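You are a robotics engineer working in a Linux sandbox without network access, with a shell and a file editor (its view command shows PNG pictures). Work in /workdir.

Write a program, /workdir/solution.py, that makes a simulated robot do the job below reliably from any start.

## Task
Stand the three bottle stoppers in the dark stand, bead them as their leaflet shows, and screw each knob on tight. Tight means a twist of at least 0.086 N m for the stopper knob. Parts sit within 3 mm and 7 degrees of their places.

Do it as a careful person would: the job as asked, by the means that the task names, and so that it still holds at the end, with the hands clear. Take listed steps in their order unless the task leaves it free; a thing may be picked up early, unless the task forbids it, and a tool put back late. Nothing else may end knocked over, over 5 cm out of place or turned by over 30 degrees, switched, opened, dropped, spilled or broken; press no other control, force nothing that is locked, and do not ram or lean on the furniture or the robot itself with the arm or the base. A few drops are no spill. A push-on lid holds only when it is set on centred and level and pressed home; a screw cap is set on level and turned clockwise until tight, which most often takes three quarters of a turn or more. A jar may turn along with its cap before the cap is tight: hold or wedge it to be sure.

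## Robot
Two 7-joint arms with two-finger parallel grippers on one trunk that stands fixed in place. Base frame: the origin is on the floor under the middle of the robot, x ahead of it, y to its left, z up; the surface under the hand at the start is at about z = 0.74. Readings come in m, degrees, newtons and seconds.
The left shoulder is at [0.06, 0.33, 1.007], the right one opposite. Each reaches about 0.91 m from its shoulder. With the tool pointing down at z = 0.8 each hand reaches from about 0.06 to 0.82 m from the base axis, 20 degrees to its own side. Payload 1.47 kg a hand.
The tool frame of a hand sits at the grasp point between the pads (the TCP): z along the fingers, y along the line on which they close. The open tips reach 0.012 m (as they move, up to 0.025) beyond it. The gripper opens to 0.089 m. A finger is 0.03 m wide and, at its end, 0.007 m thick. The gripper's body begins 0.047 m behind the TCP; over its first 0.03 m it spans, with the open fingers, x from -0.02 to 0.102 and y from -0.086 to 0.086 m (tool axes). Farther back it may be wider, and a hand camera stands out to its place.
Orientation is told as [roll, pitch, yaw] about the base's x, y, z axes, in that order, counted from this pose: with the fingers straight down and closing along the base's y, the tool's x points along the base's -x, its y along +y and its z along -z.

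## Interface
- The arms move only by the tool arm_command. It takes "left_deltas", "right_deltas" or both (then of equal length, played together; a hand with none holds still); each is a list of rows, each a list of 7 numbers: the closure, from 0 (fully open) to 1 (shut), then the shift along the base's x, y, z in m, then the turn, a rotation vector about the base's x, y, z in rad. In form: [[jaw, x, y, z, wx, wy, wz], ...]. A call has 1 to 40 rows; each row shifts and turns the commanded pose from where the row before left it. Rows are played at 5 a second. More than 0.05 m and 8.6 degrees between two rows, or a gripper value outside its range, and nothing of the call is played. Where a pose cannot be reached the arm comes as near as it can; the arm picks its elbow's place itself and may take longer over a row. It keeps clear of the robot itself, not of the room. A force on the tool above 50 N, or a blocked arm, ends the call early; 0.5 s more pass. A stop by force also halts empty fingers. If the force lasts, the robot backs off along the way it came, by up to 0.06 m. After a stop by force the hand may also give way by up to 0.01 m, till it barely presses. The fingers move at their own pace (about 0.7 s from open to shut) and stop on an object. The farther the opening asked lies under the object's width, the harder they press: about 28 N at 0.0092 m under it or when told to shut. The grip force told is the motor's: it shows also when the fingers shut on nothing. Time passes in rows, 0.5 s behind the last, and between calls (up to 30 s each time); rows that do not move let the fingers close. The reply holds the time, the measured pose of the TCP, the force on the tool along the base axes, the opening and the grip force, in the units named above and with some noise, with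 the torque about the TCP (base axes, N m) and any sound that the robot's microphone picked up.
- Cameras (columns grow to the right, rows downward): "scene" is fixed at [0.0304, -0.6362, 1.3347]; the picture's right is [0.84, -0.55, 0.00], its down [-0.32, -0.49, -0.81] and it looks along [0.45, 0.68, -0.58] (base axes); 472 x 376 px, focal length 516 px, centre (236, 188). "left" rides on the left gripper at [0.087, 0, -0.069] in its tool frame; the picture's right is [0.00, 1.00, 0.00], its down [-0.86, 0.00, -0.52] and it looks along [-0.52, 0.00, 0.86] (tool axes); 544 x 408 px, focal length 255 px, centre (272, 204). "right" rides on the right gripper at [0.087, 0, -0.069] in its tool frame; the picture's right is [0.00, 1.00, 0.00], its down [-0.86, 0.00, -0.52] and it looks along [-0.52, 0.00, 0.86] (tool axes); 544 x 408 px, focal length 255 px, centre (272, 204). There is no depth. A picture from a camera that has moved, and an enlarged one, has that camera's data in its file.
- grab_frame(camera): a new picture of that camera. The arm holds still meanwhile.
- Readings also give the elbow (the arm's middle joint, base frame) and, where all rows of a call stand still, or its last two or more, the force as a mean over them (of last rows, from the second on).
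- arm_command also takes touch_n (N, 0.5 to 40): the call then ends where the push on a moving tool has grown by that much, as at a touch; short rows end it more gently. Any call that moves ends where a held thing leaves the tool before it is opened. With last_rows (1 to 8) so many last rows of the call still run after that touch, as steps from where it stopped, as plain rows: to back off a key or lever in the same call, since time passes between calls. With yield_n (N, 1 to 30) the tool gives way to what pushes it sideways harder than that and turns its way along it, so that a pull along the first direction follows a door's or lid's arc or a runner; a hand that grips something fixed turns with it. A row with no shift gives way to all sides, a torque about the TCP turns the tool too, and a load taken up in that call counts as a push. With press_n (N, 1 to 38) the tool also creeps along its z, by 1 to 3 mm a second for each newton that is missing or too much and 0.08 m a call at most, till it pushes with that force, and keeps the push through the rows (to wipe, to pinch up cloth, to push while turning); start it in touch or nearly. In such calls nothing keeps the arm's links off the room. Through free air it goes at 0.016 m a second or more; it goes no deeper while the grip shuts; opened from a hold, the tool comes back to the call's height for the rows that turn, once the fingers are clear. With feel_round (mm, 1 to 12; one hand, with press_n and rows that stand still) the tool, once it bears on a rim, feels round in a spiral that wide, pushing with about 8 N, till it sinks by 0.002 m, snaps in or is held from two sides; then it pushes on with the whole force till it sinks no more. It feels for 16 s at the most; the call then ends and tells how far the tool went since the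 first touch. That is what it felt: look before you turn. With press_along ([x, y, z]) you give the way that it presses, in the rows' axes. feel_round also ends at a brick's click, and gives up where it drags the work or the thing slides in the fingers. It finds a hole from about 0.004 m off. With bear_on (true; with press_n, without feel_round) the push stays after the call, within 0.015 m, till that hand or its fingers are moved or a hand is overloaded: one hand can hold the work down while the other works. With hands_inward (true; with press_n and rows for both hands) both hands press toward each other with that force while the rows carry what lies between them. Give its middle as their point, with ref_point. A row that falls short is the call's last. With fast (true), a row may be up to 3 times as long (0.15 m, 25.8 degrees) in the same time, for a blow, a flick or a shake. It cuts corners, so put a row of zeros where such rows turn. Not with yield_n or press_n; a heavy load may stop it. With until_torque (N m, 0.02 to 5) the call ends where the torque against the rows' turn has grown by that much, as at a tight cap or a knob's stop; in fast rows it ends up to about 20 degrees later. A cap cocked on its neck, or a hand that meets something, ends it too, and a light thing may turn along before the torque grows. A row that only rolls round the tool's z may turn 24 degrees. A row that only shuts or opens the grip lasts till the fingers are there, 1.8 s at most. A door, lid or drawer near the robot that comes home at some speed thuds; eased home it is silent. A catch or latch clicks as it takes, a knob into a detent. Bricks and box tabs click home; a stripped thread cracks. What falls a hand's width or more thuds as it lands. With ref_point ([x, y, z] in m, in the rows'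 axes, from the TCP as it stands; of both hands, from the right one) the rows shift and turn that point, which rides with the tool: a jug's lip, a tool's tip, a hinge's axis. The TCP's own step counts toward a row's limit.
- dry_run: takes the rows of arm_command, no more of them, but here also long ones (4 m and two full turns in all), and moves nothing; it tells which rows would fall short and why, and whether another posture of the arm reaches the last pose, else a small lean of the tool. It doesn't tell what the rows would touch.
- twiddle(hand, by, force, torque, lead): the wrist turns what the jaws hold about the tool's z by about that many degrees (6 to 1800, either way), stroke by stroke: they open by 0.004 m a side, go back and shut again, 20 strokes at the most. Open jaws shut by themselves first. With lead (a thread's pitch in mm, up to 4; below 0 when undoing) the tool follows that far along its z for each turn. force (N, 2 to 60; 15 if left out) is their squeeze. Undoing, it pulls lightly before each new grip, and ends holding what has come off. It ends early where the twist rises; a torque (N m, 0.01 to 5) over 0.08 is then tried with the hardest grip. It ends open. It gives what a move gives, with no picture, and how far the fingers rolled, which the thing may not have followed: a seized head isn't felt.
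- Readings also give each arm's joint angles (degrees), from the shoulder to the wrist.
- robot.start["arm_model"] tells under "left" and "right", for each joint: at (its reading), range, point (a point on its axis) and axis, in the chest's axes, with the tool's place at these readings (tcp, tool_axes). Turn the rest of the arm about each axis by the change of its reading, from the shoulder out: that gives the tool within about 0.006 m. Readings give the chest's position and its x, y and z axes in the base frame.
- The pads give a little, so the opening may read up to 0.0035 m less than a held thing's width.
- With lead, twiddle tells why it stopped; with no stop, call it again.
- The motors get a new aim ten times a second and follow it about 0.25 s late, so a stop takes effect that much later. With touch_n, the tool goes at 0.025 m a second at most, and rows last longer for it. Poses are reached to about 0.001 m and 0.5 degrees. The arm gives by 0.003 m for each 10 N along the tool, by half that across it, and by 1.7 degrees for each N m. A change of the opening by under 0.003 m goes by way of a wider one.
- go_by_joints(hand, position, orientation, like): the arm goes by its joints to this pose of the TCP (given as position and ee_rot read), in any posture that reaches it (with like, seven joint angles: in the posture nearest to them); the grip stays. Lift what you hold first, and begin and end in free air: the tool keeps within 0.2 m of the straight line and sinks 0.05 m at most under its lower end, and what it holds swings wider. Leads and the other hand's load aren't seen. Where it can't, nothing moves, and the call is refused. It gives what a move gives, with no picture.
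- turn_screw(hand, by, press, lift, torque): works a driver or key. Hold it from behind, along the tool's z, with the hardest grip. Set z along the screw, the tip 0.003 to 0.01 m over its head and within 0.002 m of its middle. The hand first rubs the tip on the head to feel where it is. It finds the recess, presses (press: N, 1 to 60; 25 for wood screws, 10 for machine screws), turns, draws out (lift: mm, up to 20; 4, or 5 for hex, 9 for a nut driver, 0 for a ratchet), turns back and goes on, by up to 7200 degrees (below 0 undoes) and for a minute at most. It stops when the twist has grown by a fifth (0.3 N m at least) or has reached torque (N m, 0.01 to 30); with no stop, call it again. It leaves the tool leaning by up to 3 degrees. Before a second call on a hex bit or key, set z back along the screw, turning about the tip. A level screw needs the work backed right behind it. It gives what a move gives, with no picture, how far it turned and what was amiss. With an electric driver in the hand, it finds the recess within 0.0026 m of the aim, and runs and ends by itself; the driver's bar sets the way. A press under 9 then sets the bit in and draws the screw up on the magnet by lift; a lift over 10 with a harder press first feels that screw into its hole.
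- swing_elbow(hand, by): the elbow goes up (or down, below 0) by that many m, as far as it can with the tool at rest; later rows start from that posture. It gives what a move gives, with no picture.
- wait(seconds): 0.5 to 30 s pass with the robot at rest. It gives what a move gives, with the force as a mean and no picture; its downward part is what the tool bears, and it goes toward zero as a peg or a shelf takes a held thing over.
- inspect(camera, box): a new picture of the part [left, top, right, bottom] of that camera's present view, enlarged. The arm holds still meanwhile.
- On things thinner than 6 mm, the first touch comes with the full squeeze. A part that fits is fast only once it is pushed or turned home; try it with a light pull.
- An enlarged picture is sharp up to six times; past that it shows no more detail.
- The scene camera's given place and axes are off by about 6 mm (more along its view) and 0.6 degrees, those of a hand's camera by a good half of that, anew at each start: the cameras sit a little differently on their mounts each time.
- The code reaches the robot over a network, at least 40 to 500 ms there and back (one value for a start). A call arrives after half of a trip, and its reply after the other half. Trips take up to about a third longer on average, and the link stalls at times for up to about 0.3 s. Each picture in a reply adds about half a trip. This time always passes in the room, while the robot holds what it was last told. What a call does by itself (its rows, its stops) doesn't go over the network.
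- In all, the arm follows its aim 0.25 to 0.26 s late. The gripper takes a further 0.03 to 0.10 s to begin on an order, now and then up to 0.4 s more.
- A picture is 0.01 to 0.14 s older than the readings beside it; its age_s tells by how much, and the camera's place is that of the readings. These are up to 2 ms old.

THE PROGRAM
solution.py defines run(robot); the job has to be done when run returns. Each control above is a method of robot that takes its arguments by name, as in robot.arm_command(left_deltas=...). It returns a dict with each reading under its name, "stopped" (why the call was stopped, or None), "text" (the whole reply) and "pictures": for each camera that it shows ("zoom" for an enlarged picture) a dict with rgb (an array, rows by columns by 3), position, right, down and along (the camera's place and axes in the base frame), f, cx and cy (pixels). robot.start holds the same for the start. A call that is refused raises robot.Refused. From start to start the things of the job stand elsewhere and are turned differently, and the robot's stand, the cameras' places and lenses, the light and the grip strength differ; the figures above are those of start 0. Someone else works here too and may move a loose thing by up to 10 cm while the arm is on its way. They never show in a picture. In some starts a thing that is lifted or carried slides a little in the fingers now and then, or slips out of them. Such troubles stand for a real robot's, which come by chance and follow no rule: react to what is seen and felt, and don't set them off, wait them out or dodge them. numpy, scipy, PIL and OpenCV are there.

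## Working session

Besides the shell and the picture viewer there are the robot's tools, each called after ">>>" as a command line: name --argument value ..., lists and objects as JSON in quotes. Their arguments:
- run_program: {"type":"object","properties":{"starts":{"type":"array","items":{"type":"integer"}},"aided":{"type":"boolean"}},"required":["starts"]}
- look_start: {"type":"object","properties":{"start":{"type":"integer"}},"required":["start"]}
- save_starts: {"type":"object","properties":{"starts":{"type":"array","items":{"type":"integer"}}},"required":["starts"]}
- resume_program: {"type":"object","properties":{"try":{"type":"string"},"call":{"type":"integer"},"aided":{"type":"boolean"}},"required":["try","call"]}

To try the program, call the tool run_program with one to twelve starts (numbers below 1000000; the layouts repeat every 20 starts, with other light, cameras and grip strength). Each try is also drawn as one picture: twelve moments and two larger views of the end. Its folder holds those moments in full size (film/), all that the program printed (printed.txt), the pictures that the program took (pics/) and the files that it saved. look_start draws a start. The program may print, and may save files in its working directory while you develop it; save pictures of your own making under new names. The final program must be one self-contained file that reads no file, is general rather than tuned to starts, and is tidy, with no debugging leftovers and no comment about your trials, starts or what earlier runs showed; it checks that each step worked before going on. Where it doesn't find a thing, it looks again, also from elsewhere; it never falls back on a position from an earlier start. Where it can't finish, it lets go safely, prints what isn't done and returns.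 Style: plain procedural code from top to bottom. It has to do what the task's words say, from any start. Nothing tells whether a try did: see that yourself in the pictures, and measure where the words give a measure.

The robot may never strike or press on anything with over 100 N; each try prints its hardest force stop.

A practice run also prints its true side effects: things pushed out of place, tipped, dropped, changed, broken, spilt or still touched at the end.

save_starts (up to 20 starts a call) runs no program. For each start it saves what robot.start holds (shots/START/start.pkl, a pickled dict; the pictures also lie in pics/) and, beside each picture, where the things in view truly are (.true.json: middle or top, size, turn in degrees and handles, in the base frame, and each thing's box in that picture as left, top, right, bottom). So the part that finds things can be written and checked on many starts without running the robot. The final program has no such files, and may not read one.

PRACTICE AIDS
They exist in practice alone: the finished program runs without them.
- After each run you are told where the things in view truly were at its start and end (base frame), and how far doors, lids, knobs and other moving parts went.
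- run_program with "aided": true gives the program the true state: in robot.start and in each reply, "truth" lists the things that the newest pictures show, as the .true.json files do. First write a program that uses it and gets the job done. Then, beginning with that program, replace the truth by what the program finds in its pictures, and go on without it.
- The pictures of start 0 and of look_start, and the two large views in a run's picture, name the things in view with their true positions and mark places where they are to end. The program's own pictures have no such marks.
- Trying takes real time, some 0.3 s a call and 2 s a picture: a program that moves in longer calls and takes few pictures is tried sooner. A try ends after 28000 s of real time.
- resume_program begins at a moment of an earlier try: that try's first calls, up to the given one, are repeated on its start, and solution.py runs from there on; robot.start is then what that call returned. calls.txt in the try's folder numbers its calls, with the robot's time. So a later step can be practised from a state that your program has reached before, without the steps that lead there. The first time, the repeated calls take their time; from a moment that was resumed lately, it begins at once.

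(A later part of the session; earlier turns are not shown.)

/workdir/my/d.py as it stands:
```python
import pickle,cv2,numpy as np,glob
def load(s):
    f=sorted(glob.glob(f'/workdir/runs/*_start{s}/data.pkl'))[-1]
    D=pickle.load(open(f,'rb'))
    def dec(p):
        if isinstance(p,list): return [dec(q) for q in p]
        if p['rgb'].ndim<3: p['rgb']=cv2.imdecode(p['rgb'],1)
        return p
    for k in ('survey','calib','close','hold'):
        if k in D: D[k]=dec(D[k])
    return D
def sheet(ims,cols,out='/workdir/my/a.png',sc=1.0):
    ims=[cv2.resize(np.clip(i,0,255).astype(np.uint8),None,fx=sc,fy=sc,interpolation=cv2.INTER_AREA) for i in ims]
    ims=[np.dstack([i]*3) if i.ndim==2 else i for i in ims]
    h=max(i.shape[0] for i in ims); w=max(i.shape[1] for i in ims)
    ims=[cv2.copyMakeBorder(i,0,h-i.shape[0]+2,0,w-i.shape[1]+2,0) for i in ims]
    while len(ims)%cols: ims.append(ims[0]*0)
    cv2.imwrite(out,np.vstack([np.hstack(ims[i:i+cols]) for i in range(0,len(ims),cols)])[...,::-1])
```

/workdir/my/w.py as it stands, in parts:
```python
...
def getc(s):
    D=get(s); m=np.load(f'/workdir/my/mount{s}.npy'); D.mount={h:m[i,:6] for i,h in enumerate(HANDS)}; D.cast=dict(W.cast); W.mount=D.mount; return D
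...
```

```bash
cd /workdir && cat src/20_pictures.py src/30_survey.py
```

```text
# ---------------------------------------------------------------- pictures

def snap(hand, box):
    """An enlarged picture of a box of the hand camera's view."""
    shot = W.robot.inspect(camera=hand, box=[int(round(edge)) for edge in box])["pictures"]["zoom"]
    return Record(hand=hand, rgb=np.asarray(shot["rgb"], np.float32), at=np.array(shot["position"]),
                  axes=np.array([shot["right"], shot["down"], shot["along"]]).T, f=shot["f"],
                  middle=np.array([shot["cx"], shot["cy"]]) - 0.5, edges=None)


def snap_at(hand, place, radius):
    """A picture that takes in everything within this radius of a place."""
    tcp, frame = tool(hand)
    local = (place - tcp - frame @ CAMERA_AT) @ frame @ CAMERA_AXES
    view = W.view[hand]
    half = view.size / 2 * np.clip(2 * view.f * radius * np.linalg.norm(local) / local[2] ** 2 / view.size[1], 1 / 6, 1)
    middle = np.clip(view.size / 2 + view.f * local[:2] / local[2], half, view.size - half)
    return snap(hand, [*(middle - half), *(middle + half)])


def eye(picture):
    """The camera's place and axes, with the measured error of its mount taken out."""
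    mount = W.mount[picture.hand]
    return picture.at + picture.axes @ mount[:3], picture.axes @ Rotation.from_rotvec(mount[3:]).as_matrix()


def project(picture, points):
    at, frame = eye(picture)
    local = (points - at) @ frame
    return picture.middle + picture.f * local[..., :2] / local[..., 2:]


def sample(image, pixels):
    """Image values at a rows x columns x 2 array of pixels."""
    return cv2.remap(image, np.asarray(pixels, np.float32), None, cv2.INTER_LINEAR)


def tones(picture):
    """For each pixel: red over green, blue over green and brightness, as logarithms, without colour cast."""
    red, green, blue = np.log(picture.rgb + 4).transpose(2, 0, 1)
    cast = W.cast[picture.hand]
    return np.dstack([red - green - cast[0], blue - green - cast[1], np.log(picture.rgb.mean(2) + 4)]).astype(np.float32)


def measure_cast(hand, pictures):
    """Find a camera's colour cast as the shift that best explains both the wood and the mat."""
    W.cast[hand] = np.zeros(2)
    colours = np.concatenate([tones(picture)[::3, ::3, :2].reshape(-1, 2) for picture in pictures])
    bins = np.arange(-1, 1, 0.005)
    counts = ndimage.gaussian_filter(np.histogram2d(*colours.T, bins=[bins, bins])[0], 3)
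    wood, mat = (ndimage.shift(counts, -np.array(COLOUR[name]) / 0.005, order=1) for name in ("wood", "mat"))
    W.cast[hand] = bins[list(np.unravel_index(np.argmax(wood * mat), counts.shape))]


def likeness(tone, name):
    """How well each pixel has the named colour, from 0 to 1. Its hue counts more than its strength."""
    strength = float(np.hypot(*COLOUR[name]))
    red, blue = (value / strength for value in COLOUR[name])
    along = tone[..., 0] * red + tone[..., 1] * blue - strength
    across = tone[..., 0] * blue - tone[..., 1] * red
    return np.exp(-0.5 * ((along / (0.04 + 0.22 * strength)) ** 2 + (across / (0.04 + 0.1 * strength)) ** 2))


def edges(picture):
    """A coarse and a fine field of the picture's edges: the direction of each, doubled, as a vector."""
    if picture.edges is None:
        image = cv2.GaussianBlur(np.log(picture.rgb + 40), (0, 0), 1.2)
        down, right = np.gradient(image, axis=(0, 1))
        power = (right ** 2 + down ** 2).sum(2)
        field = np.dstack([(right ** 2 - down ** 2).sum(2), 2 * (right * down).sum(2)])
        field /= (ndimage.maximum_filter(power, 5) + 6 * np.median(power) + 2e-5)[..., None]
        picture.edges = [cv2.GaussianBlur(field, (0, 0), blur) for blur in (4.0, 1.3)]
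    return picture.edges


def outline(shape, centre, axis, at):
    """Points on the visible edges of a turned shape, and a near point on the same edge for each."""
    radius, height = shape.profile.T
    above = (at - centre) @ axis
    front = at - centre - above * axis + 1e-7
    away, front = np.linalg.norm(front), unit(front)
    widens, rises = np.diff(radius), np.diff(height) + 1e-9
    reach = np.arccos(np.clip((radius[:-1] + widens / rises * (above - height[:-1])) / away, -1, 1))

    # Edges are straight pieces in (radius, height, angle from the front).
    chain = np.c_[np.repeat(shape.profile, 2, axis=0)[1:-1], np.repeat(reach, 2)]
    pieces = list(zip(chain, chain[1:]))
    pieces += [([*shape.profile[k], 0], [*shape.profile[k], min(reach[k - 1:k + 1])]) for k in shape.creases]
    pieces += [([r, z, 0], [r, z, np.pi]) for r, z in shape.mouths if (above - z) * np.sign(z) > 0]
    first, last = np.array(pieces).transpose(1, 0, 2)
    length = np.linalg.norm((last - first) * np.c_[np.ones((len(first), 2)), first[:, 0]], axis=1)
    length[(first[:, 2] == last[:, 2]) & (np.sin(first[:, 2]) < 1e-6)] = 0
    spacing = length.sum() / 56
    marks = (np.arange(56) + 0.5) * spacing
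    index = np.searchsorted(np.cumsum(length), marks)
    way = (last - first)[index] / length[index, None]
    spots = last[index] - way * (np.cumsum(length)[index] - marks)[:, None]
    pairs = np.array([spots, spots + way * spacing / 10])

    r, z, angle = np.concatenate([pairs, pairs * [1, 1, -1]], axis=1).T
    local = np.stack([r * np.cos(angle), r * np.sin(angle), z], -1)
    ray = local[:, :1] + unit([away, 0, above]) * np.arange(0.001, 0.03, 0.001)[:, None]
    hidden = np.hypot(ray[..., 0], ray[..., 1]) < np.interp(ray[..., 2], height, radius, 0, 0) - 0.0005
    hidden &= np.abs(ray[..., 2] - height[[0, -1]].mean()) < np.ptp(height) / 2 - 0.0003
    points = centre + local[~hidden.any(1)] @ np.array([front, np.cross(axis, front), axis])
    return points[:, 0], points[:, 1]


def scores(shape, pictures, centre, axis, shifts, turns, fine):
    """How much of the shape's edges the pictures show after each of these small shifts and turns."""
    total = 0
    for picture in pictures:
        at, frame = eye(picture)
        points, near = outline(shape, centre, axis, at)
        pixels = project(picture, points)
        along = 10 * (project(picture, near) - pixels)
        angle, length = 2 * np.arctan2(along[:, 1], along[:, 0]), np.linalg.norm(along, axis=1)
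        scale = picture.f / ((centre - at) @ frame[:, 2])

        # Edges that fall on the same line in the picture count only once.
        reach = max(0.0005 * scale, 0.6 * length.max())
        crowd = np.exp(-0.5 * (cdist(pixels, pixels) / reach) ** 2) @ length / (2.5 * reach)
        weight = length / np.maximum(crowd, 1) / (scale * (2 * shape.radius + shape.height) * np.pi / 2)

        moved = points + shifts[:, None] + np.cross(turns[:, None], points - centre)
        field = sample(edges(picture)[fine], project(picture, moved))
        total = total + (-field[..., 0] * np.cos(angle) - field[..., 1] * np.sin(angle) - 0.06 * (1 + fine)) @ weight
    return total / len(pictures)


def fit(shape, pictures, centre, ways, slack, tilt=0.0, frame=np.eye(3)):
    """Where a shape is in the pictures, with a score from 0 to 1.

    It is sought within slack of the centre along the frame's axes, with its own axis along one of
    the ways; tilt tells how far it may turn from that about the frame's axes.
    """
    slack, tilt = np.ones(3) * slack, np.radians(np.ones(3) * tilt)
    counts = np.ceil(slack / 0.001).astype(int)
    grid = np.array(list(itertools.product(*[np.arange(-n, n + 1) / max(n, 1) for n in counts]))) * slack @ frame.T
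    found = []
    for way in ways:
        score = scores(shape, pictures, centre, way, grid, np.zeros((1, 3)), 0)
        found.append(Record(centre=centre + grid[score.argmax()], axis=np.array(way), score=score.max()))
    found = sorted(found, key=lambda pose: -pose.score)[:5]
    random = np.random.default_rng(0)
    for pose in found:
        for count, scale in enumerate(0.78 ** np.arange(14)):
            steps = scale * random.standard_normal((150, 6)) * np.r_[np.minimum(slack, 0.001), tilt]
            shifts, turns = steps[:, :3] @ frame.T, steps[:, 3:] @ frame.T
            score = scores(shape, pictures, pose.centre, pose.axis, shifts, turns, int(count > 2))
            best = np.argsort(score)[-6:]
            pose.centre = pose.centre + shifts[best].mean(0)
            pose.axis = Rotation.from_rotvec(turns[best].mean(0)).apply(pose.axis)
            pose.score = score[best].mean()
    return max(found, key=lambda pose: pose.score)


# ---------------------------------------------------------------- finding things from above

def cell(place):
    """The row and column of a place on the map, which has a cell for each square millimetre."""
    index = np.round((np.asarray(place)[..., :2] - MAP_CORNER) * 1000).astype(int)
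    return tuple(np.moveaxis(np.clip(index, 0, np.array(MAP_SIZE) - 1), -1, 0))


def map_places(height):
    rows, columns = np.indices(MAP_SIZE) / 1000
    return np.dstack([rows + MAP_CORNER[0], columns + MAP_CORNER[1], np.full(MAP_SIZE, height)])


def corners(block, margin=0.0):
    along, across = heading(block.yaw) * (block.length / 2 + margin), heading(block.yaw + 90) * (block.width / 2 + margin)
    return np.array([[*(block.centre + a * along + b * across)[:2], z]
                     for z in (TABLE, block.top) for a, b in ((1, 1), (1, -1), (-1, -1), (-1, 1))])


def from_above(pictures, height, names, blocks=()):
    """Maps at this height of the brightness and the named colours, each a mean over the pictures that show it."""
    total, count = np.zeros((1 + len(names), *MAP_SIZE), np.float32), np.zeros(MAP_SIZE, np.float32)
    places = map_places(height)
    for picture in pictures:
        tone = tones(picture)
        seen = np.ones(tone.shape[:2], np.float32)
        for block in blocks:
            cv2.fillConvexPoly(seen, cv2.convexHull(project(picture, corners(block, 0.002)).astype(np.int32)), 0)
        pixels = project(picture, places).astype(np.float32)
        count += sample(seen, pixels)
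        total += [sample(seen * layer, pixels) for layer in [tone[..., 2], *(likeness(tone, name) for name in names)]]
    return dict(zip(["light", *names], total / np.where(count > 0.5, count, np.nan)))


def around(image, inner, outer):
    """The mean of a map over a ring about each cell, its radii in mm, leaving out unseen cells."""
    distance = np.hypot(*(np.indices([2 * int(outer) + 1] * 2) - int(outer)))
    ring = ((distance >= inner) & (distance <= outer)).astype(np.float32)
    seen = np.isfinite(image)
    total, count = (cv2.filter2D(np.float32(layer), -1, ring / ring.sum()) for layer in (np.where(seen, image, 0), seen))
    return total / np.maximum(count, 0.6)


def peaks(response, least, height):
    """The places where a map is highest, as (value, place), best first."""
    found = np.argwhere((response == ndimage.maximum_filter(response, 15)) & (response > least))
    return sorted(((response[i, j], np.array([*(MAP_CORNER + [i / 1000, j / 1000]), height])) for i, j in found),
                  key=lambda peak: -peak[0])


def row_of_three(response, block):
    """The block, placed where the three best peaks of a map lie in a row at its spacing; else None."""
    best, most = None, 0
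    for (first, a), (second, b) in itertools.combinations(peaks(response, 0.1, block.top)[:40], 2):
        value = min(first, second, response[cell((a + b) / 2)])
        if abs(np.linalg.norm(a - b) - 2 * block.spacing) < 0.008 and value > max(most, 0.1):
            best, most = Record(**{**vars(block), "centre": (a + b) / 2, "yaw": bearing(a - b)}), value
    return best


def find_stand(pictures):
    view = from_above(pictures, STAND.top, ["stand"])
    darker = np.clip(around(view["light"], 12, 20) - around(view["light"], 0, 7), 0, 1)
    return row_of_three(darker * around(view["stand"], 12, 24), STAND)


def stopper_heads(pictures):
    """How much each cell of the map looks like the head of a stopper that stands in light wood."""
    view = from_above(pictures, HEAD_TOP, ["knob", "wood"])
    return (around(view["knob"], 0, 10) - around(view["knob"], 15, 20)) * around(view["wood"], 15, 20)


def patches(mask, width, least):
    """The connected parts of a mask that are this wide and have this many cells, each as a mask."""
    disc = cv2.getStructuringElement(cv2.MORPH_ELLIPSE, (width, width))
    labels, _ = ndimage.label(cv2.morphologyEx(np.uint8(mask), cv2.MORPH_OPEN, disc))
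    return [labels == label for label, size in enumerate(np.bincount(labels.ravel())) if label and size >= least]


def rectangle(mask, top):
    """The smallest block that stands on a mask."""
    middle, sides, yaw = cv2.minAreaRect(np.argwhere(mask).astype(np.float32))
    return Record(centre=np.array([*(MAP_CORNER + np.array(middle) / 1000), top]), top=top,
                  yaw=yaw + 90 * np.argmax(sides), length=max(sides) / 1000, width=min(sides) / 1000)


def post(centre, radius, top):
    return Record(centre=np.array(centre), yaw=0, length=2 * radius, width=2 * radius, top=top, round=True)


def put_on(heights, *blocks):
    """Raise a map of heights to the tops of these blocks."""
    for block in blocks:
        layer = np.zeros(MAP_SIZE, np.float32)
        if hasattr(block, "round"):
            cv2.circle(layer, cell(block.centre)[::-1], round(block.width * 500), float(block.top), -1)
        else:
            cv2.fillConvexPoly(layer, np.int32(cell(corners(block)[:4])[::-1]).T, float(block.top))
        np.maximum(heights, layer, out=heights)
    return heights


def map_ground(view):
    """Map the heights of the pin boards, the leaflet and whatever else stands beside the mat."""
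    W.mat = rectangle(np.any(patches(view["mat"] > 0.55, 9, 3000), axis=0), TABLE)
    W.off_mat = ndimage.distance_transform_edt(put_on(np.zeros(MAP_SIZE, np.float32), W.mat) == 0) / 1000
    W.ground = np.full(MAP_SIZE, TABLE, np.float32)

    wood = ndimage.binary_fill_holes((view["wood"] > np.maximum(view["mat"], 0.05)) & (W.off_mat == 0))
    for patch in patches(wood, 31, 8000):
        board = rectangle(patch, BOARD_TOP)
        pins = [post(board.centre + a * heading(board.yaw) + b * heading(board.yaw + 90), 0.002, PIN_TOP) for a, b in PINS]
        put_on(W.ground, board, *pins)

    bare = ndimage.binary_opening(view["bare"] > 0.6, iterations=2)
    for patch in patches(ndimage.binary_fill_holes(bare) & ~bare & (W.off_mat > 0.02), 9, 0):
        W.ground[patch] = CLUTTER_TOP

    x = map_places(TABLE)[..., 0]
    paper = ndimage.binary_closing(view["white"] > 0.45, iterations=3) & (x > corners(W.mat)[:, 0].max())
    last_seen = np.where(np.isfinite(view["white"]), x, corners(W.mat)[:, 0].max()).max(0)
    front = np.min([np.where(patch, x, 1).min(0) for patch in patches(paper, 3, 600)] + [last_seen], axis=0)
    behind = x - ndimage.minimum_filter1d(front, 41)
    slope = np.minimum(TABLE + 0.02 + behind / np.tan(np.radians(LEAFLET_LEAN)), LEAFLET_TOP)
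    W.leaflet = behind > 0
    W.ground = np.float32(np.where(W.leaflet, np.maximum(W.ground, slope), W.ground))


def find_parts(view):
    """All that looks like a loose bead or knob, the likeliest first."""
    likely = np.exp(-(W.off_mat / 0.12) ** 2) * ~ndimage.binary_dilation(W.leaflet, iterations=4)
    found = []
    for kind in PARTS:
        radius = SHAPE[kind].radius * 1000
        like = around(view[kind], 0, 3)
        ring = [np.roll(like, np.int32(np.round((radius + 6) * heading(angle)[:2])), (0, 1)) for angle in range(0, 360, 30)]
        response = around(view[kind], 0, 0.85 * radius) - np.sort(ring, axis=0)[-4:].mean(0)
        response *= np.clip(1.6 * around(view["bare"], radius + 3, radius + 7), 0, 1)
        if kind in ("white", "knob"):
            brighter = around(view["light"], 0.4 * radius, 0.85 * radius) - around(view["light"], radius + 3, radius + 9)
            response *= 0.75 + 0.25 * np.tanh((brighter - 0.15) / 0.1) * (1 if kind == "white" else -1)
        found += [Record(kind=kind, centre=place, axis=UP, score=value)
                  for value, place in peaks(response * likely, 0.12, TABLE + 0.012)]
    parts = []
    for part in sorted(found, key=lambda part: -part.score):
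        if all(np.linalg.norm(part.centre - other.centre) > 0.014 for other in parts):
            parts.append(part)
    return parts
```

```bash
cd /workdir && cat my/w.py my/s1.py my/c4.py; cut -c1-400 runs/018_start0/printed.txt | head -80
```

```text
import glob,sys,time
exec(''.join(open(f).read() for f in sorted(glob.glob('/workdir/src/*.py'))))
from d import load,sheet
np.set_printoptions(precision=2,suppress=True,linewidth=200)
def P(p):
    if isinstance(p,list): return [P(q) for q in p]
    return Record(hand=p['hand'],rgb=p['rgb'].astype(np.float32),at=np.array(p['position']),axes=np.array([p['right'],p['down'],p['along']]).T,f=p['f'],middle=np.array([p['cx'],p['cy']])-0.5,edges=None,thing=p.get('thing'),tool=p['tool'])
def get(s):
    D=load(s); W.mount={h:np.zeros(6) for h in HANDS}; W.cast={}
    R=Record(truth=D['truth'],**{k:P(D[k]) for k in ('survey','calib','close','hold') if k in D})
    for h in HANDS: measure_cast(h,[p for p in R.survey if p.hand==h])
    return R
def draw(pic,shape,pose,crop=None,im=None,col=(255,0,255)):
    im=pic.rgb.copy() if im is None else im
    for u,v in project(pic,outline(shape,pose.centre,pose.axis,eye(pic)[0])[0]): cv2.circle(im,(int(round(u)),int(round(v))),1,col,-1)
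    if crop:
        u,v=project(pic,pose.centre); im=cv2.getRectSubPix(im,(crop,crop),(float(u),float(v)))
    return im
def getc(s):
    D=get(s); m=np.load(f'/workdir/my/mount{s}.npy'); D.mount={h:m[i,:6] for i,h in enumerate(HANDS)}; D.cast=dict(W.cast); W.mount=D.mount; return D
def kind(t): return 'knob' if 'knob' in t['name'] else 'stopper' if 'bottle' in t['name'] else t['name'].split()[0]

def mosaic(ps,z):
    a=sum(sample(p.rgb,project(p,map_places(z))) for p in ps); n=sum(sample(p.rgb*0+1,project(p,map_places(z))) for p in ps); return a/np.maximum(n,0.5)
from w import *
import os
ims=[]
for s in map(int,sys.argv[1:]):
    D=getc(s) if os.path.exists(f'mount{s}.npy') else get(s); t0=time.time()
    W.stand=find_stand(D.survey); W.holder=row_of_three(stopper_heads(D.survey),HOLDER)
    st=[t for t in D.truth if 'stand' in t['name']][0]; ho=np.mean([t['centre'] for t in D.truth if 'bottle' in t['name']],0)
    blocks=[W.stand,W.holder]+[Record(centre=W.holder.centre+k*0.052*heading(W.holder.yaw),yaw=0,length=w,width=w,top=z) for k in (-1,0,1) for w,z in ((0.024,HEAD_TOP),(0.004,ROD_TIP))]
    view=from_above(D.survey,TABLE+0.011,['mat','wood','cloth',*PARTS],blocks); view['bare']=np.maximum.reduce([view[n] for n in ('mat','wood','cloth')]); map_ground(view); parts=find_parts(view)
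    print(s,'stand',(W.stand.centre-st['centre'])[:2]*1000,round(wrap(2*(W.stand.yaw-st['yaw']))/2,1),'holder',(W.holder.centre-ho)[:2]*1000,'t %.1f'%(time.time()-t0))
    out=[]; used=set()
    for p in parts:
        m_=[(i,t) for i,t in enumerate(D.truth) if np.linalg.norm((p.centre-t['centre'])[:2])<0.009]
        used|={i for i,t in m_}
        out.append('%s %.2f'%(p.kind[:2],p.score)+(('' if kind(m_[0][1])==p.kind else '!'+kind(m_[0][1]))+'(%.0f)'%(1000*np.linalg.norm((p.centre-m_[0][1]['centre'])[:2])) if m_ else '?[%.2f,%.2f]'%tuple(p.centre[:2])))
    print('   ',', '.join(out),'MISSED',[kind(t) for i,t in enumerate(D.truth) if i not in used and kind(t) not in('stopper','dark')])
    im=mosaic(D.survey,0.749).astype(np.uint8).copy()
    for z,c in ((0.745,(0,255,255)),(0.752,(255,0,255)),(0.9,(255,0,0))): cv2.drawContours(im,cv2.findContours((W.ground>z).astype(np.uint8),cv2.RETR_LIST,1)[0],-1,c,1)
    for b in blocks[:2]+[W.mat]: cv2.polylines(im,[np.array(cell(corners(b)[:4])[::-1]).T.astype(np.int32)],1,(255,255,255))
    for p in parts: cv2.circle(im,cell(p.centre)[::-1],17,(255,255,255),1)
    ims.append(im[::-1,::-1])
sheet(ims[-4:],2,sc=0.8)
from w import *
HOLE=turned([(0,0),(9.5,0),(0,0.01)])
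for s in (43,48,49,57,47,42,20,21,23):
  D=get(s); st=[t for t in D.truth if 'stand' in t['name']][0]; c=np.array([*st['centre'][:2],STAND.top]); d=heading(st['yaw']); out=[]
  for h in HANDS:
    obs=[]; rr=[]
    for i,p in enumerate(D.calib):
        for k in (-1,0,1):
            g=c+k*0.058*d; u,v=project(p,g)
            if p.hand!=h or not(30<u<514 and 30<v<378): continue
            f=fit(HOLE,[p],g,[UP],[0.012,0.012,0])
            obs.append((p,k,project(p,f.centre),f.score,i))
    def res(x):
        W.mount[h]=x[:6]; r=[]
        for p,k,uv,sc,i in obs:
            r.append((project(p,np.array([x[6],x[7],STAND.top])+k*0.058*heading(x[8]))-uv)/p.f*200)
        return np.r_[np.ravel(r),0.15*x[:6]/([0.003]*3+[0.006]*3)]
    sol=least_squares(res,np.r_[np.zeros(6),c[:2],st['yaw']],x_scale=[1e-3]*8+[1],loss='soft_l1',f_scale=0.2); r=res(sol.x)[:-6]
    print(s,h[0],'med mm %.2f max %.2f'%(np.median(np.abs(r)),np.abs(r).max()),(sol.x[:6]*1000).round(1),(sol.x[6:8]-c[:2])*1000,round(sol.x[8]-st['yaw'],1),np.abs(r.reshape(-1,2)).max(1).round(1))
    out.append(sol.x)
  np.save(f'mount{s}.npy',out)
{'stopped': None, 'right hand would fall short': 'row 3, 4 (row 3: the arm is stretched; short by 0.013 m and 2.0 degrees; another posture of the arm reaches the last pose)', 'truth': [{'name': 'dark stopper stand', 'centre': [0.391, -0.024, 0.766], 'size': [0.176, 0.064, 0.052], 'yaw': -98.0, 'tilt': 0, 'foot_top_z': [0.74, 0.792]}, {'name': 'bottle stopper', 'centre': [0.486, 0.039, 0.807], 'siz
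{'stopped': None, 'every row is in reach': '', 'truth': [{'name': 'dark stopper stand', 'centre': [0.391, -0.024, 0.766], 'size': [0.176, 0.064, 0.052], 'yaw': -98.0, 'tilt': 0, 'foot_top_z': [0.74, 0.792]}, {'name': 'bottle stopper', 'centre': [0.486, 0.039, 0.807], 'size': [0.025, 0.025, 0.12], 'yaw': -94.0, 'tilt': 0, 'foot_top_z': [0.747, 0.867]}, {'name': 'gold disc bead', 'centre': [0.302, 0
[0.32, 0.0] right [(-120, 151, True), (-90, 21, False), (-60, 21, False), (-25, 21, False), (0, 21, False), (25, 21, False), (60, 21, False), (90, 21, False), (120, 21, False)]
[0.32, 0.0] left [(-120, 21, False), (-90, 21, False), (-60, 21, False), (-25, 21, False), (0, 21, False), (25, 21, False), (60, 21, False), (90, 21, False), (120, 150, True)]
[0.39, -0.05] right [(-120, 151, True), (-90, 21, False), (-60, 21, False), (-25, 21, False), (0, 21, False), (25, 21, False), (60, 21, False), (90, 21, False), (120, 21, False)]
{'stopped': None, 'left hand would fall short': 'row 3, 4, 5 (row 3: the arm is stretched; short by 0.091 m and 13.0 degrees; no clear posture reaches the last pose from here; it does with the tool turned by [-12.0, -21.0, -17.0] degrees about the base axes)', 'truth': [{'name': 'dark stopper stand', 'centre': [0.391, -0.024, 0.766], 'size': [0.176, 0.064, 0.052], 'yaw': -98.0, 'tilt': 0, 'foot_to
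[0.39, -0.05] left [(-120, 21, False), (-90, 21, False), (-60, 21, False), (-25, 21, False), (0, 21, False), (25, 21, False), (60, 21, False), (90, 154, True), (120, 237, False)]
{'stopped': None, 'right hand would fall short': 'row 3, 4, 5 (row 3: the arm is stretched; short by 0.16 m and 22.0 degrees; no clear posture reaches the last pose from here)', 'truth': [{'name': 'dark stopper stand', 'centre': [0.391, -0.024, 0.766], 'size': [0.176, 0.064, 0.052], 'yaw': -98.0, 'tilt': 0, 'foot_top_z': [0.74, 0.792]}, {'name': 'bottle stopper', 'centre': [0.486, 0.039, 0.807], '
{'stopped': None, 'right hand would fall short': 'row 4, 5, 6 (row 4: the arm is stretched; short by 0.12 m and 22.0 degrees; no clear posture reaches the last pose from here; it does with the tool turned by [30.0, 0.0, 0.0] degrees about the base axes)', 'truth': [{'name': 'dark stopper stand', 'centre': [0.391, -0.024, 0.766], 'size': [0.176, 0.064, 0.052], 'yaw': -98.0, 'tilt': 0, 'foot_top_z':
[0.5, 0.05] right [(-120, 154, False), (-90, 232, False), (-60, 21, False), (-25, 21, False), (0, 21, False), (25, 21, False), (60, 21, False), (90, 21, False), (120, 21, False)]
[0.5, 0.05] left [(-120, 21, False), (-90, 21, False), (-60, 21, False), (-25, 21, False), (0, 21, False), (25, 21, False), (60, 21, False), (90, 147, True), (120, 237, False)]
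```

```bash
cd /workdir && cat my/e.py; echo ------; cat my/d.py my/kin.py my/sheet.py my/tr.py; echo -----; cat my/s2.py; ls runs | tail -30; ls runs/017_start43
```

```text
def run(robot):
    W.robot=robot; W.now={}; note(robot.start)
    W.shoulder={h:np.array(robot.start['arm_model'][h]['point'][0])+robot.start['chest position'] for h in HANDS}
    W.arm={h:Record(jaw=0,yaw=0) for h in HANDS}
    for h in HANDS:
        P=np.array([0.33,SIDE[h]*0.42,1.1]); yaw=wrist_yaw(h,P,180)
        note(robot.go_by_joints(hand=h,position=P.tolist(),orientation=[0,0,180],like=[SIDE[h]*20,-35,0,125,0,90,0])); W.arm[h].yaw=yaw; resync(h)
    shown=set()
    for c in ([0.32,0.0],[0.39,-0.05],[0.5,0.05]):
      for h in HANDS:
        out=[]
        for yaw in (-120,-90,-60,-25,0,25,60,90,120):
            R=axes(yaw,-55); P=np.array([*c,0.8075])-R[:,2]*0.022; y=wrist_yaw(h,P,yaw); Q=P-0.06*R[:,2]
            rows=rows_to(h,[([*Q[:2],0.95],y,-55),(Q,y,-55),(P,y,-55)],0.3,30)
            r=robot.dry_run(**{h+'_deltas':[[float(v) for v in row] for row in rows]})
            k=''.join(ch for ch in r['text'] if not ch.isdigit())[-90:]
            if k not in shown and len(shown)<6: shown.add(k); print({a:b for a,b in r.items() if a!='text' and not a.startswith(('left_','right_','chest'))},r['text'][:900])
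            out.append((yaw,len(r['text']),'other posture' in r['text']))
        print(c,h,out)
------
import pickle,cv2,numpy as np,glob
def load(s):
    f=sorted(glob.glob(f'/workdir/runs/*_start{s}/data.pkl'))[-1]
    D=pickle.load(open(f,'rb'))
    def dec(p):
        if isinstance(p,list): return [dec(q) for q in p]
        if p['rgb'].ndim<3: p['rgb']=cv2.imdecode(p['rgb'],1)
        return p
    for k in ('survey','calib','close','hold'):
        if k in D: D[k]=dec(D[k])
    return D
def sheet(ims,cols,out='/workdir/my/a.png',sc=1.0):
    ims=[cv2.resize(np.clip(i,0,255).astype(np.uint8),None,fx=sc,fy=sc,interpolation=cv2.INTER_AREA) for i in ims]
    ims=[np.dstack([i]*3) if i.ndim==2 else i for i in ims]
    h=max(i.shape[0] for i in ims); w=max(i.shape[1] for i in ims)
    ims=[cv2.copyMakeBorder(i,0,h-i.shape[0]+2,0,w-i.shape[1]+2,0) for i in ims]
    while len(ims)%cols: ims.append(ims[0]*0)
    cv2.imwrite(out,np.vstack([np.hstack(ims[i:i+cols]) for i in range(0,len(ims),cols)])[...,::-1])
import numpy as np, pickle
from scipy.spatial.transform import Rotation as Rot
from scipy.optimize import least_squares
M=pickle.load(open('/workdir/shots/0/start.pkl','rb'))['arm_model']
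R0=np.diag([-1.,1,-1])
def ori(yaw=0,pitch=0,roll=0):
    return Rot.from_euler('z',yaw,degrees=True).as_matrix()@Rot.from_euler('xy',[roll,pitch],degrees=True).as_matrix()@R0
def fk(h,q):
    m=M[h]; R=np.eye(3); t=np.array([0,0,1.007]); pts=[]
    for i in range(7):
        p=np.array(m['point'][i]); pts.append(R@p+t)
        Ri=Rot.from_rotvec(np.array(m['axis'][i])*np.radians(q[i]-m['at'][i])).as_matrix()
        t=t+R@(p-Ri@p); R=R@Ri
    return R@m['tcp']+t, R@np.array(m['tool_axes']).T, np.array(pts)
def ik(h,p,R,q0,w=1e-4):
    rg=np.array(M[h]['range'])
    def f(q):
        a,B,_=fk(h,q); return np.r_[a-p,0.3*Rot.from_matrix(B@R.T).as_rotvec(),w*np.radians(q-q0)*10]
    s=least_squares(f,np.clip(q0,rg[:,0]+6,rg[:,1]-6),bounds=(rg[:,0]+5,rg[:,1]-5))
    return s.x,np.linalg.norm(s.fun[:6])
if __name__=='__main__':
    np.set_printoptions(precision=3,suppress=True,linewidth=200)
    for h,sg in (('left',1),('right',-1)):
      for P in ([0.38,-0.08],[0.38,0.1],[0.5,-0.08],[0.5,0.14],[0.27,0]):
        for phi in (0,-30,-90):
            if h=='right' and phi!=-30: continue
            best=[]
            for q0 in ([100,-10,0,60,90,70,-60],[100,-10,0,60,-90,70,60],[100,0,0,60,0,-30,0]):
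                q0=np.array(q0,float)
                if h=='right': pass
                q,e=ik(h,np.array([*P,0.81]),ori(sg*phi+180,90),q0)
                best.append((round(e,3),q.round(0),fk(h,q)[2][[3,4]].round(2).tolist()))
            print(h,P,phi*sg); [print('    ',*b) for b in best if b[0]<0.002]
import cv2,numpy as np,glob,sys,os
# sheet.py out cols scale rot files...
out,cols,sc,rot=sys.argv[1],int(sys.argv[2]),float(sys.argv[3]),int(sys.argv[4])
ims=[]
for f in sys.argv[5:]:
    im=cv2.imread(f)
    if rot: im=cv2.rotate(im,cv2.ROTATE_180)
    k=sc*min(544/im.shape[1],408/im.shape[0])
    im=cv2.resize(im,None,fx=k,fy=k,interpolation=cv2.INTER_AREA)
    c=np.zeros((int(408*sc)+1,int(544*sc)+1,3),np.uint8); c[:im.shape[0],:im.shape[1]]=im
    cv2.putText(c,os.path.basename(f)[:-4],(3,14),0,0.5,(0,255,255),1); ims.append(c)
while len(ims)%cols: ims.append(ims[0]*0)
cv2.imwrite(out,np.vstack([np.hstack(ims[i:i+cols]) for i in range(0,len(ims),cols)]))
import json,pickle,collections
for s in range(20):
    th={}
    for c in ['scene','right','left']:
        for t in json.load(open(f'shots/{s}/pics/000_{c}.true.json'))['things']:
            th[(t['name'],tuple(t['centre']))]=t
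    st=pickle.load(open(f'shots/{s}/start.pkl','rb'))
    print('start',s,st['left_position'],st['right_position'],st['chest position'],st['pictures']['scene']['position'], st['pictures']['left']['f'], st['pictures']['right']['f'])
    d=collections.defaultdict(list)
    for (n,c),t in sorted(th.items()): d[n].append((c,t['yaw'] if 'sto' in n else '',t['tilt'] or ''))
    for n in d: print('   ',n,len(d[n]),' '.join(f"{c[0]:.3f},{c[1]:.3f},{c[2]:.3f}{'/'+str(y) if y!='' else ''}{' TILT'+str(t) if t else ''};" for c,y,t in d[n]))
-----
from w import *
import pickle
D=getc(48)
ims=[]
for z in (0.749,0.792):
  im=np.nan_to_num(average(np.array([sample(p.rgb,project(p,map_places(z)),np.nan) for p in D.survey[:4]]))).astype(np.uint8).copy()
  im=im[220:560,250:640]; im=cv2.resize(im,None,fx=2,fy=2)
  for i in range(0,800,40): cv2.line(im,(i,0),(i,8),(255,0,0)); cv2.line(im,(0,i),(8,i),(255,0,0))
  ims.append(im)
sheet(ims,2)
# leaflet lean from two start views
for s in (0,8,3):
  st=pickle.load(open(f'../shots/{s}/start.pkl','rb')); W.mount={h:np.zeros(6) for h in HANDS}
  ps=[P({**st['pictures'][h],'hand':h,'tool':0}) for h in HANDS]; best=[]
  u,v=np.meshgrid(np.linspace(-0.08,0.15,120),np.linspace(0.02,0.15,70))
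  for x0 in np.arange(0.58,0.76,0.005):
    for lean in range(5,50,3):
      for yaw in (-9,-6,-3,0,3,6,9):
        pts=np.array([x0,0,0.74])+u[...,None]*heading(90+yaw)+v[...,None]*(UP*np.cos(np.radians(lean))+heading(yaw)*np.sin(np.radians(lean)))
        a,b=[sample(p.rgb[...,1],project(p,pts)).ravel() for p in ps]; m=(a>45)&(b>45)
        best.append((np.corrcoef(a[m],b[m])[0,1].round(2),round(x0,3),lean,yaw))
  print(s,[tuple(map(float,b)) for b in sorted(best)[-4:]])
002_start1
003_start0
004_start0
005_start0
006_start0
007_start0
008_start0
009_start0
010_start10
011_start0
012_start0
013_start0
014_start0
015_start20
015_start21
015_start22
015_start23
016_start20
016_start22
017_start42
017_start43
017_start47
017_start48
017_start49
017_start57
018_start0
calls.txt
data.pkl
film
film.png
pics
printed.txt
solution.py
```

```bash
cd /workdir/my && python s1.py 43 48 49 57
```

```text
43 stand [-4.5  1.5] 0.7 holder [-2.5  0.5] t 11.4
    wh 0.85(2), wh 0.79(2), bl 0.66(1), wh 0.65?[0.59,0.19], go 0.64(2), go 0.63(1), kn 0.62(1), wh 0.61(2), gr 0.59(1), go 0.57(1), kn 0.55?[0.67,0.14], re 0.52(2), or 0.51(1), go 0.40(2), go 0.36?[0.54,0.37], wh 0.27?[0.34,0.40] MISSED []
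48 stand [-3.5 -1. ] -0.5 holder [-2.17  0.17] t 13.3
    wh 0.84(3), wh 0.77(2), kn 0.76?[0.55,0.32], go 0.76(2), wh 0.71(2), re 0.70(1), go 0.68(2), bl 0.68(3), gr 0.68(2), or 0.59(3), kn 0.56?[0.37,0.01], go 0.53(3), go 0.41(1), kn 0.33(1), wh 0.25?[0.29,0.45], go 0.22?[0.49,0.41], go 0.13?[0.48,0.43] MISSED []
49 stand [-3.  1.] 0.9 holder [-2.17 -1.33] t 11.0
    wh 0.82(4), go 0.77(2), go 0.75(1), wh 0.72(3), bl 0.66(2), kn 0.63?[0.31,0.03], or 0.59(3), kn 0.59(1), wh 0.58(3), kn 0.54?[0.32,-0.04], go 0.51(2), go 0.48(2), gr 0.47(1), re 0.43(1), wh 0.24?[0.29,0.44], go 0.13?[0.49,0.41] MISSED []
57 stand [-2.5 -1. ] -0.5 holder [-0.5 -3. ] t 10.8
    go 0.72(3), kn 0.70?[0.49,0.28], gr 0.68(2), wh 0.67(1), go 0.67(2), kn 0.66?[0.60,0.19], go 0.66(4), go 0.65(3), re 0.65(2), wh 0.61(2), wh 0.57(1), or 0.50(2), bl 0.44(1), kn 0.40(3), wh 0.27?[0.30,0.39] MISSED []
```

View /workdir/my/a.png

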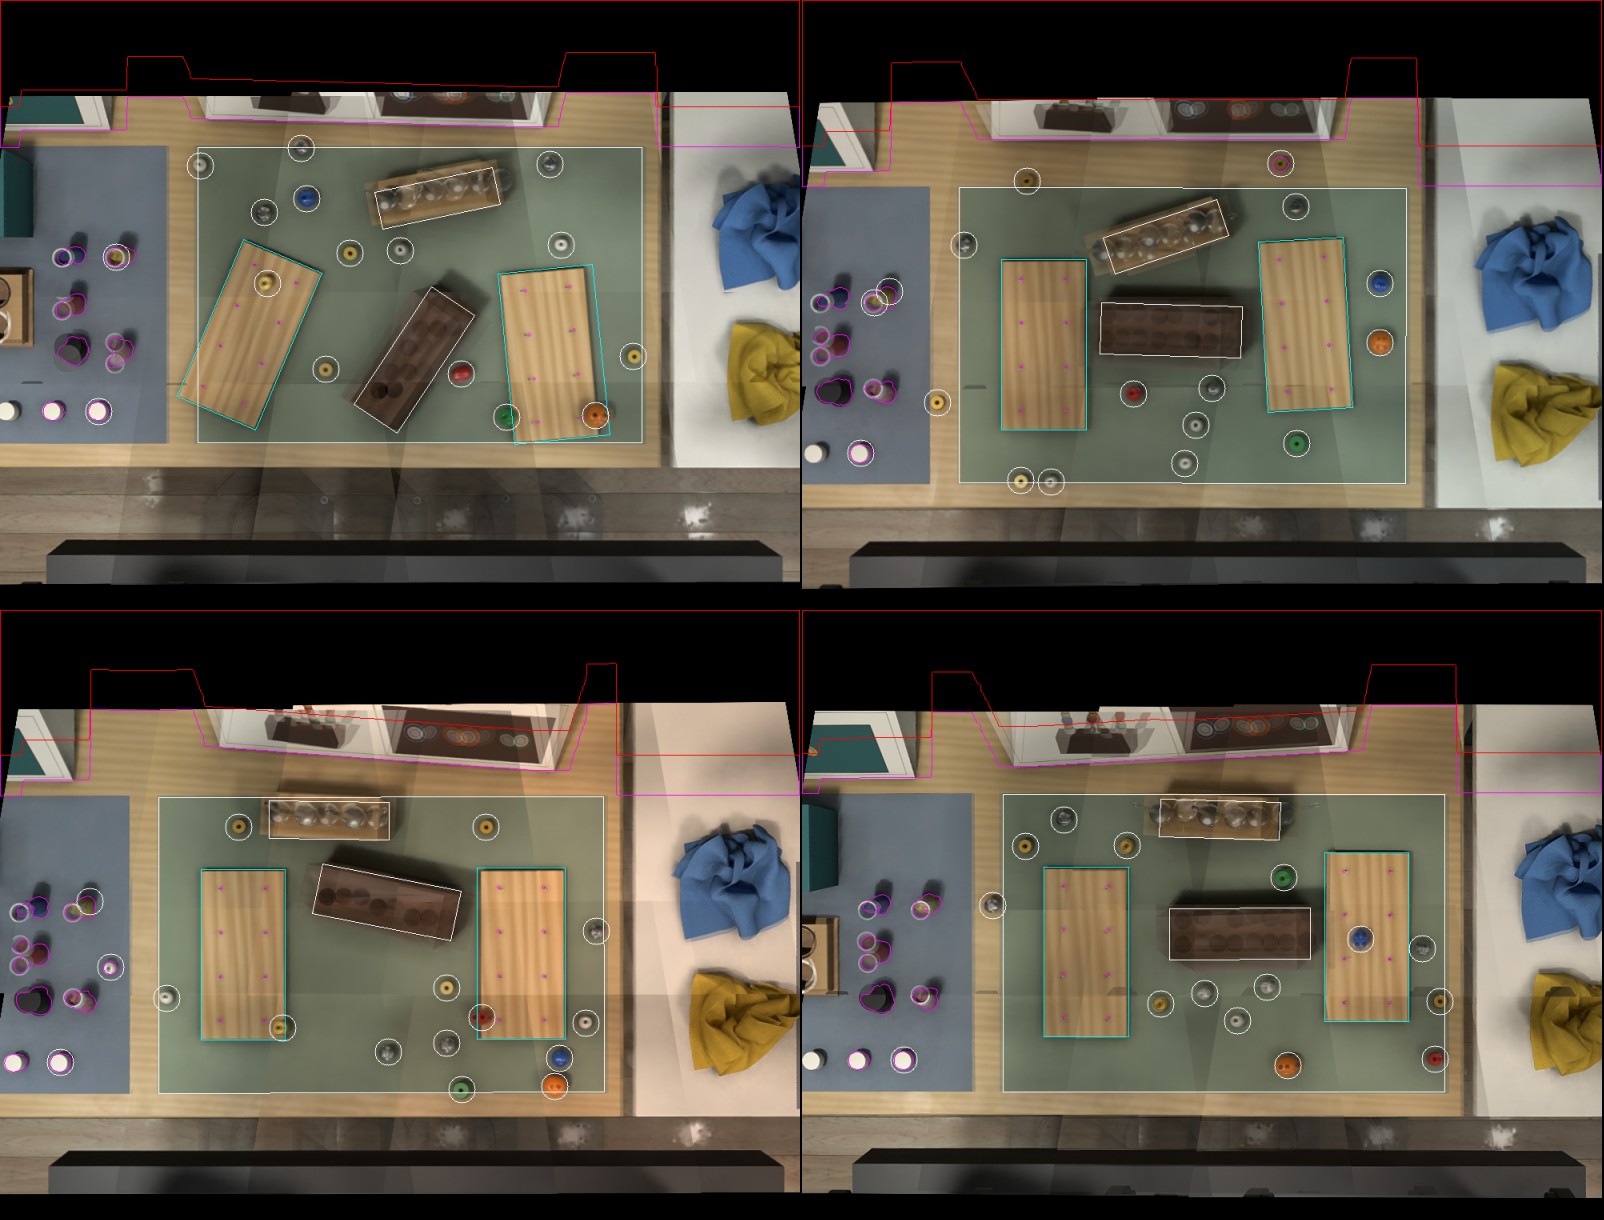

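```bash
cd /workdir/my && python -c "
import pickle,numpy as np
s=pickle.load(open('../shots/0/start.pkl','rb')); print(list(s.keys()))
for h in ('left','right'): print(h,s['arm_model'][h]['range'])
print({k:(v.shape if hasattr(v,'shape') else v) for k,v in s['pictures']['left'].items()})
from w import *
D=getc(43)
for t in D.truth: print(t['name'],t['centre'],t['size'],t['tilt'],t['foot_top_z'])
print(len(D.survey),len(D.calib),len(D.close),[ (type(x),len(x)) if isinstance(x,list) else x.hand for x in getattr(D,'hold',[])])
"; grep -n "hold" ../runs/017_start43/solution.py | head; sed -n 1,200p ../runs/014_start0/solution.py | tail -60
```

```text
['stopped', 'text', 'time', 'left_position', 'left_ee_rot', 'left_force', 'left_wrist_torque', 'left_gripper_width', 'left_gripper_force', 'left_joint angles', 'left_elbow', 'right_position', 'right_ee_rot', 'right_force', 'right_wrist_torque', 'right_gripper_width', 'right_gripper_force', 'right_joint angles', 'right_elbow', 'chest position', 'chest axes', 'pictures', 'arm_model']
left [[-175.0, 175.0], [-116.0, 118.0], [-175.0, 175.0], [-3.0, 181.0], [-175.0, 175.0], [-95.0, 178.0], [-175.0, 175.0]]
right [[-175.0, 175.0], [-116.0, 118.0], [-175.0, 175.0], [-3.0, 181.0], [-175.0, 175.0], [-95.0, 178.0], [-175.0, 175.0]]
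{'position': (3,), 'right': (3,), 'down': (3,), 'along': (3,), 'f': 254.9, 'cx': 272.0, 'cy': 204.0, 'age_s': 0.018, 'rgb': (408, 544, 3)}
dark stopper stand [0.414, 0.0, 0.766] [0.176, 0.064, 0.052] 0 [0.74, 0.792]
bottle stopper [0.605, 0.023, 0.807] [0.025, 0.025, 0.12] 0 [0.747, 0.867]
gold disc bead [0.507, 0.184, 0.754] [0.018, 0.018, 0.01] 0 [0.749, 0.759]
blue ball bead [0.612, 0.135, 0.75] [0.022, 0.022, 0.02] 0 [0.74, 0.76]
gold disc bead [0.543, 0.081, 0.745] [0.018, 0.018, 0.01] 0 [0.74, 0.75]
white ball bead [0.555, -0.182, 0.747] [0.016, 0.016, 0.014] 0 [0.74, 0.754]
bottle stopper [0.614, -0.028, 0.807] [0.025, 0.025, 0.12] 0 [0.747, 0.867]
white ball bead [0.654, 0.268, 0.747] [0.016, 0.016, 0.014] 0 [0.74, 0.754]
orange ball bead [0.34, -0.226, 0.762] [0.028, 0.028, 0.026] 0 [0.749, 0.775]
white ball bead [0.548, 0.018, 0.747] [0.016, 0.016, 0.014] 0 [0.74, 0.754]
bottle stopper [0.623, -0.079, 0.807] [0.025, 0.025, 0.12] 0 [0.747, 0.867]
green ring bead [0.339, -0.115, 0.751] [0.024, 0.024, 0.012] 42 [0.737, 0.765]
gold disc bead [0.398, 0.111, 0.745] [0.018, 0.018, 0.01] 0 [0.74, 0.75]
red barrel bead [0.394, -0.058, 0.75] [0.019, 0.019, 0.022] 94 [0.738, 0.761]
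gold disc bead [0.415, -0.274, 0.745] [0.018, 0.018, 0.01] 0 [0.74, 0.75]
stopper knob [0.655, -0.167, 0.748] [0.018, 0.018, 0.016] 0 [0.74, 0.756]
8 8 12 ['right', 'right', 'left']
20:TIP_REACH = 0.0253          # the finger ends beyond the TCP when they hold a small thing
141:    D=dict(survey=[],calib=[],close=[],hold=[],err=[])
172:                view(h,c,60,35); D['hold'].append(aim(h,c+[0,0,0.02],3,thing=t)); continue
    return Rot.from_euler('z',yaw,degrees=True).as_matrix()@Rot.from_euler('xy',[roll,pitch],degrees=True).as_matrix()@R0
J={'left':0,'right':0}
def move(robot,h,p,R=None,jaw=None,step=0.04,**kw):
    p0,Ra=pose(h)
    if jaw is not None: J[h]=jaw
    w=np.zeros(3) if R is None else Rot.from_matrix(R@Ra.T).as_rotvec()
    d=np.array(p)-p0
    n=int(max(1,np.ceil(np.linalg.norm(d)/step),np.ceil(np.degrees(np.linalg.norm(w))/8)))
    rows=[[J[h],*(d/n),*(w/n)]]*n
    for i in range(0,n,40):
        r=upd(robot.arm_command(**{h+'_deltas':rows[i:i+40]},**kw))
    if r['stopped']: print('STOP',r['stopped'][:70])
    return r
def rel(robot,h,d,w=(0,0,0),n=1,jaw=None,**kw):
    if jaw is not None: J[h]=jaw
    r=upd(robot.arm_command(**{h+'_deltas':[[J[h],*(np.array(d)/n),*(np.radians(w)/n)]]*n},**kw))
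    if r['stopped']: print('STOP',r['stopped'][:70])
    return r
def proj(c,P):
    d=np.array(P)-c['position']; z=d@c['along']
    return np.stack([c['cx']+c['f']*(d@c['right'])/z,c['cy']+c['f']*(d@c['down'])/z],-1)
def cam(h):
    p,R=pose(h)
    return dict(position=p+R@[0.087,0,-0.069],right=R@[0,1,0],down=R@[-0.856,0,-0.517],along=R@[-0.517,0,0.856],f=254.9,cx=272,cy=204)
def zoom(robot,h,P,k=6):
    u,v=proj(cam(h),P); a,b=272/k,204/k
    u=np.clip(u,a,544-a); v=np.clip(v,b,408-b)
    return robot.inspect(camera=h,box=[int(u-a),int(v-b),int(u+a),int(v+b)])['pictures']['zoom']
def show(h):
    print(S['time'],h,S[h+'_position'],S[h+'_ee_rot'],'F',S[h+'_force'],'T',S[h+'_wrist_torque'],'w',S[h+'_gripper_width'],S[h+'_gripper_force'])
def fine(robot,h,p,R,jaw=None,n=2):
    r=move(robot,h,p,R,jaw)
    for i in range(n):
        p0,Ra=pose(h)
        if np.linalg.norm(p0-p)<0.0006 and Rot.from_matrix(R@Ra.T).magnitude()<0.008: break
        r=move(robot,h,p,R)
    return r
def truth(r,name):
    return [(t['centre'],t['yaw'],t['tilt'],t['foot_top_z']) for t in r.get('truth',[]) if name in t['name']]
rod=np.array([0.384,-0.0792])
def extra(r): return [l[:50] for l in r['text'].split('\n') if not l.startswith(('left_','right_','chest','time','right joints'))]
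def run(robot):
    upd(robot.wait(seconds=0.5))
    h='right'; J[h]=0.7; g='left'; J[g]=1
    def tq(r,n=1):
        rs=[r]+[upd(robot.wait(seconds=0.5)) for i in range(n)]
        return [[r[k+'_wrist_torque'][2] for r in rs] for k in (h,g)]
    def st():
        u,v=proj(cam(h),[*rod,0.868])
        r=robot.inspect(camera=h,box=[int(u-30),int(v-25),int(u+30),int(v+25)]); return len(r['truth']),[t[1] for t in truth(r,'bottle') if t[0][0]<0.42],[t[1] for t in truth(r,'knob') if t[0][2]>0.84]
    rel(robot,h,[0,0,0],[0,0,120],n=6)
    fine(robot,h,[*rod,0.8885],ori(-40))
    rel(robot,h,[0,0,0],jaw=1); show(h); print(st())
    for T in (0.05,0.07,0.09,0.11,0.13,0.15,0.18):
        r=rel(robot,h,[0,0,0],[0,0,-90],n=15,until_torque=T); print(T,S[h+'_ee_rot'][2],S[h+'_gripper_width'],tq(r),st(),extra(r))
        rel(robot,h,[0,0,0],jaw=0.7)
        if not r['stopped']: break
        if S[h+'_ee_rot'][2]<-130 or S[h+'_ee_rot'][2]>0: rel(robot,h,[0,0,0],[0,0,90],n=4)
        rel(robot,h,[0,0,0],jaw=1)
    print(st())
```

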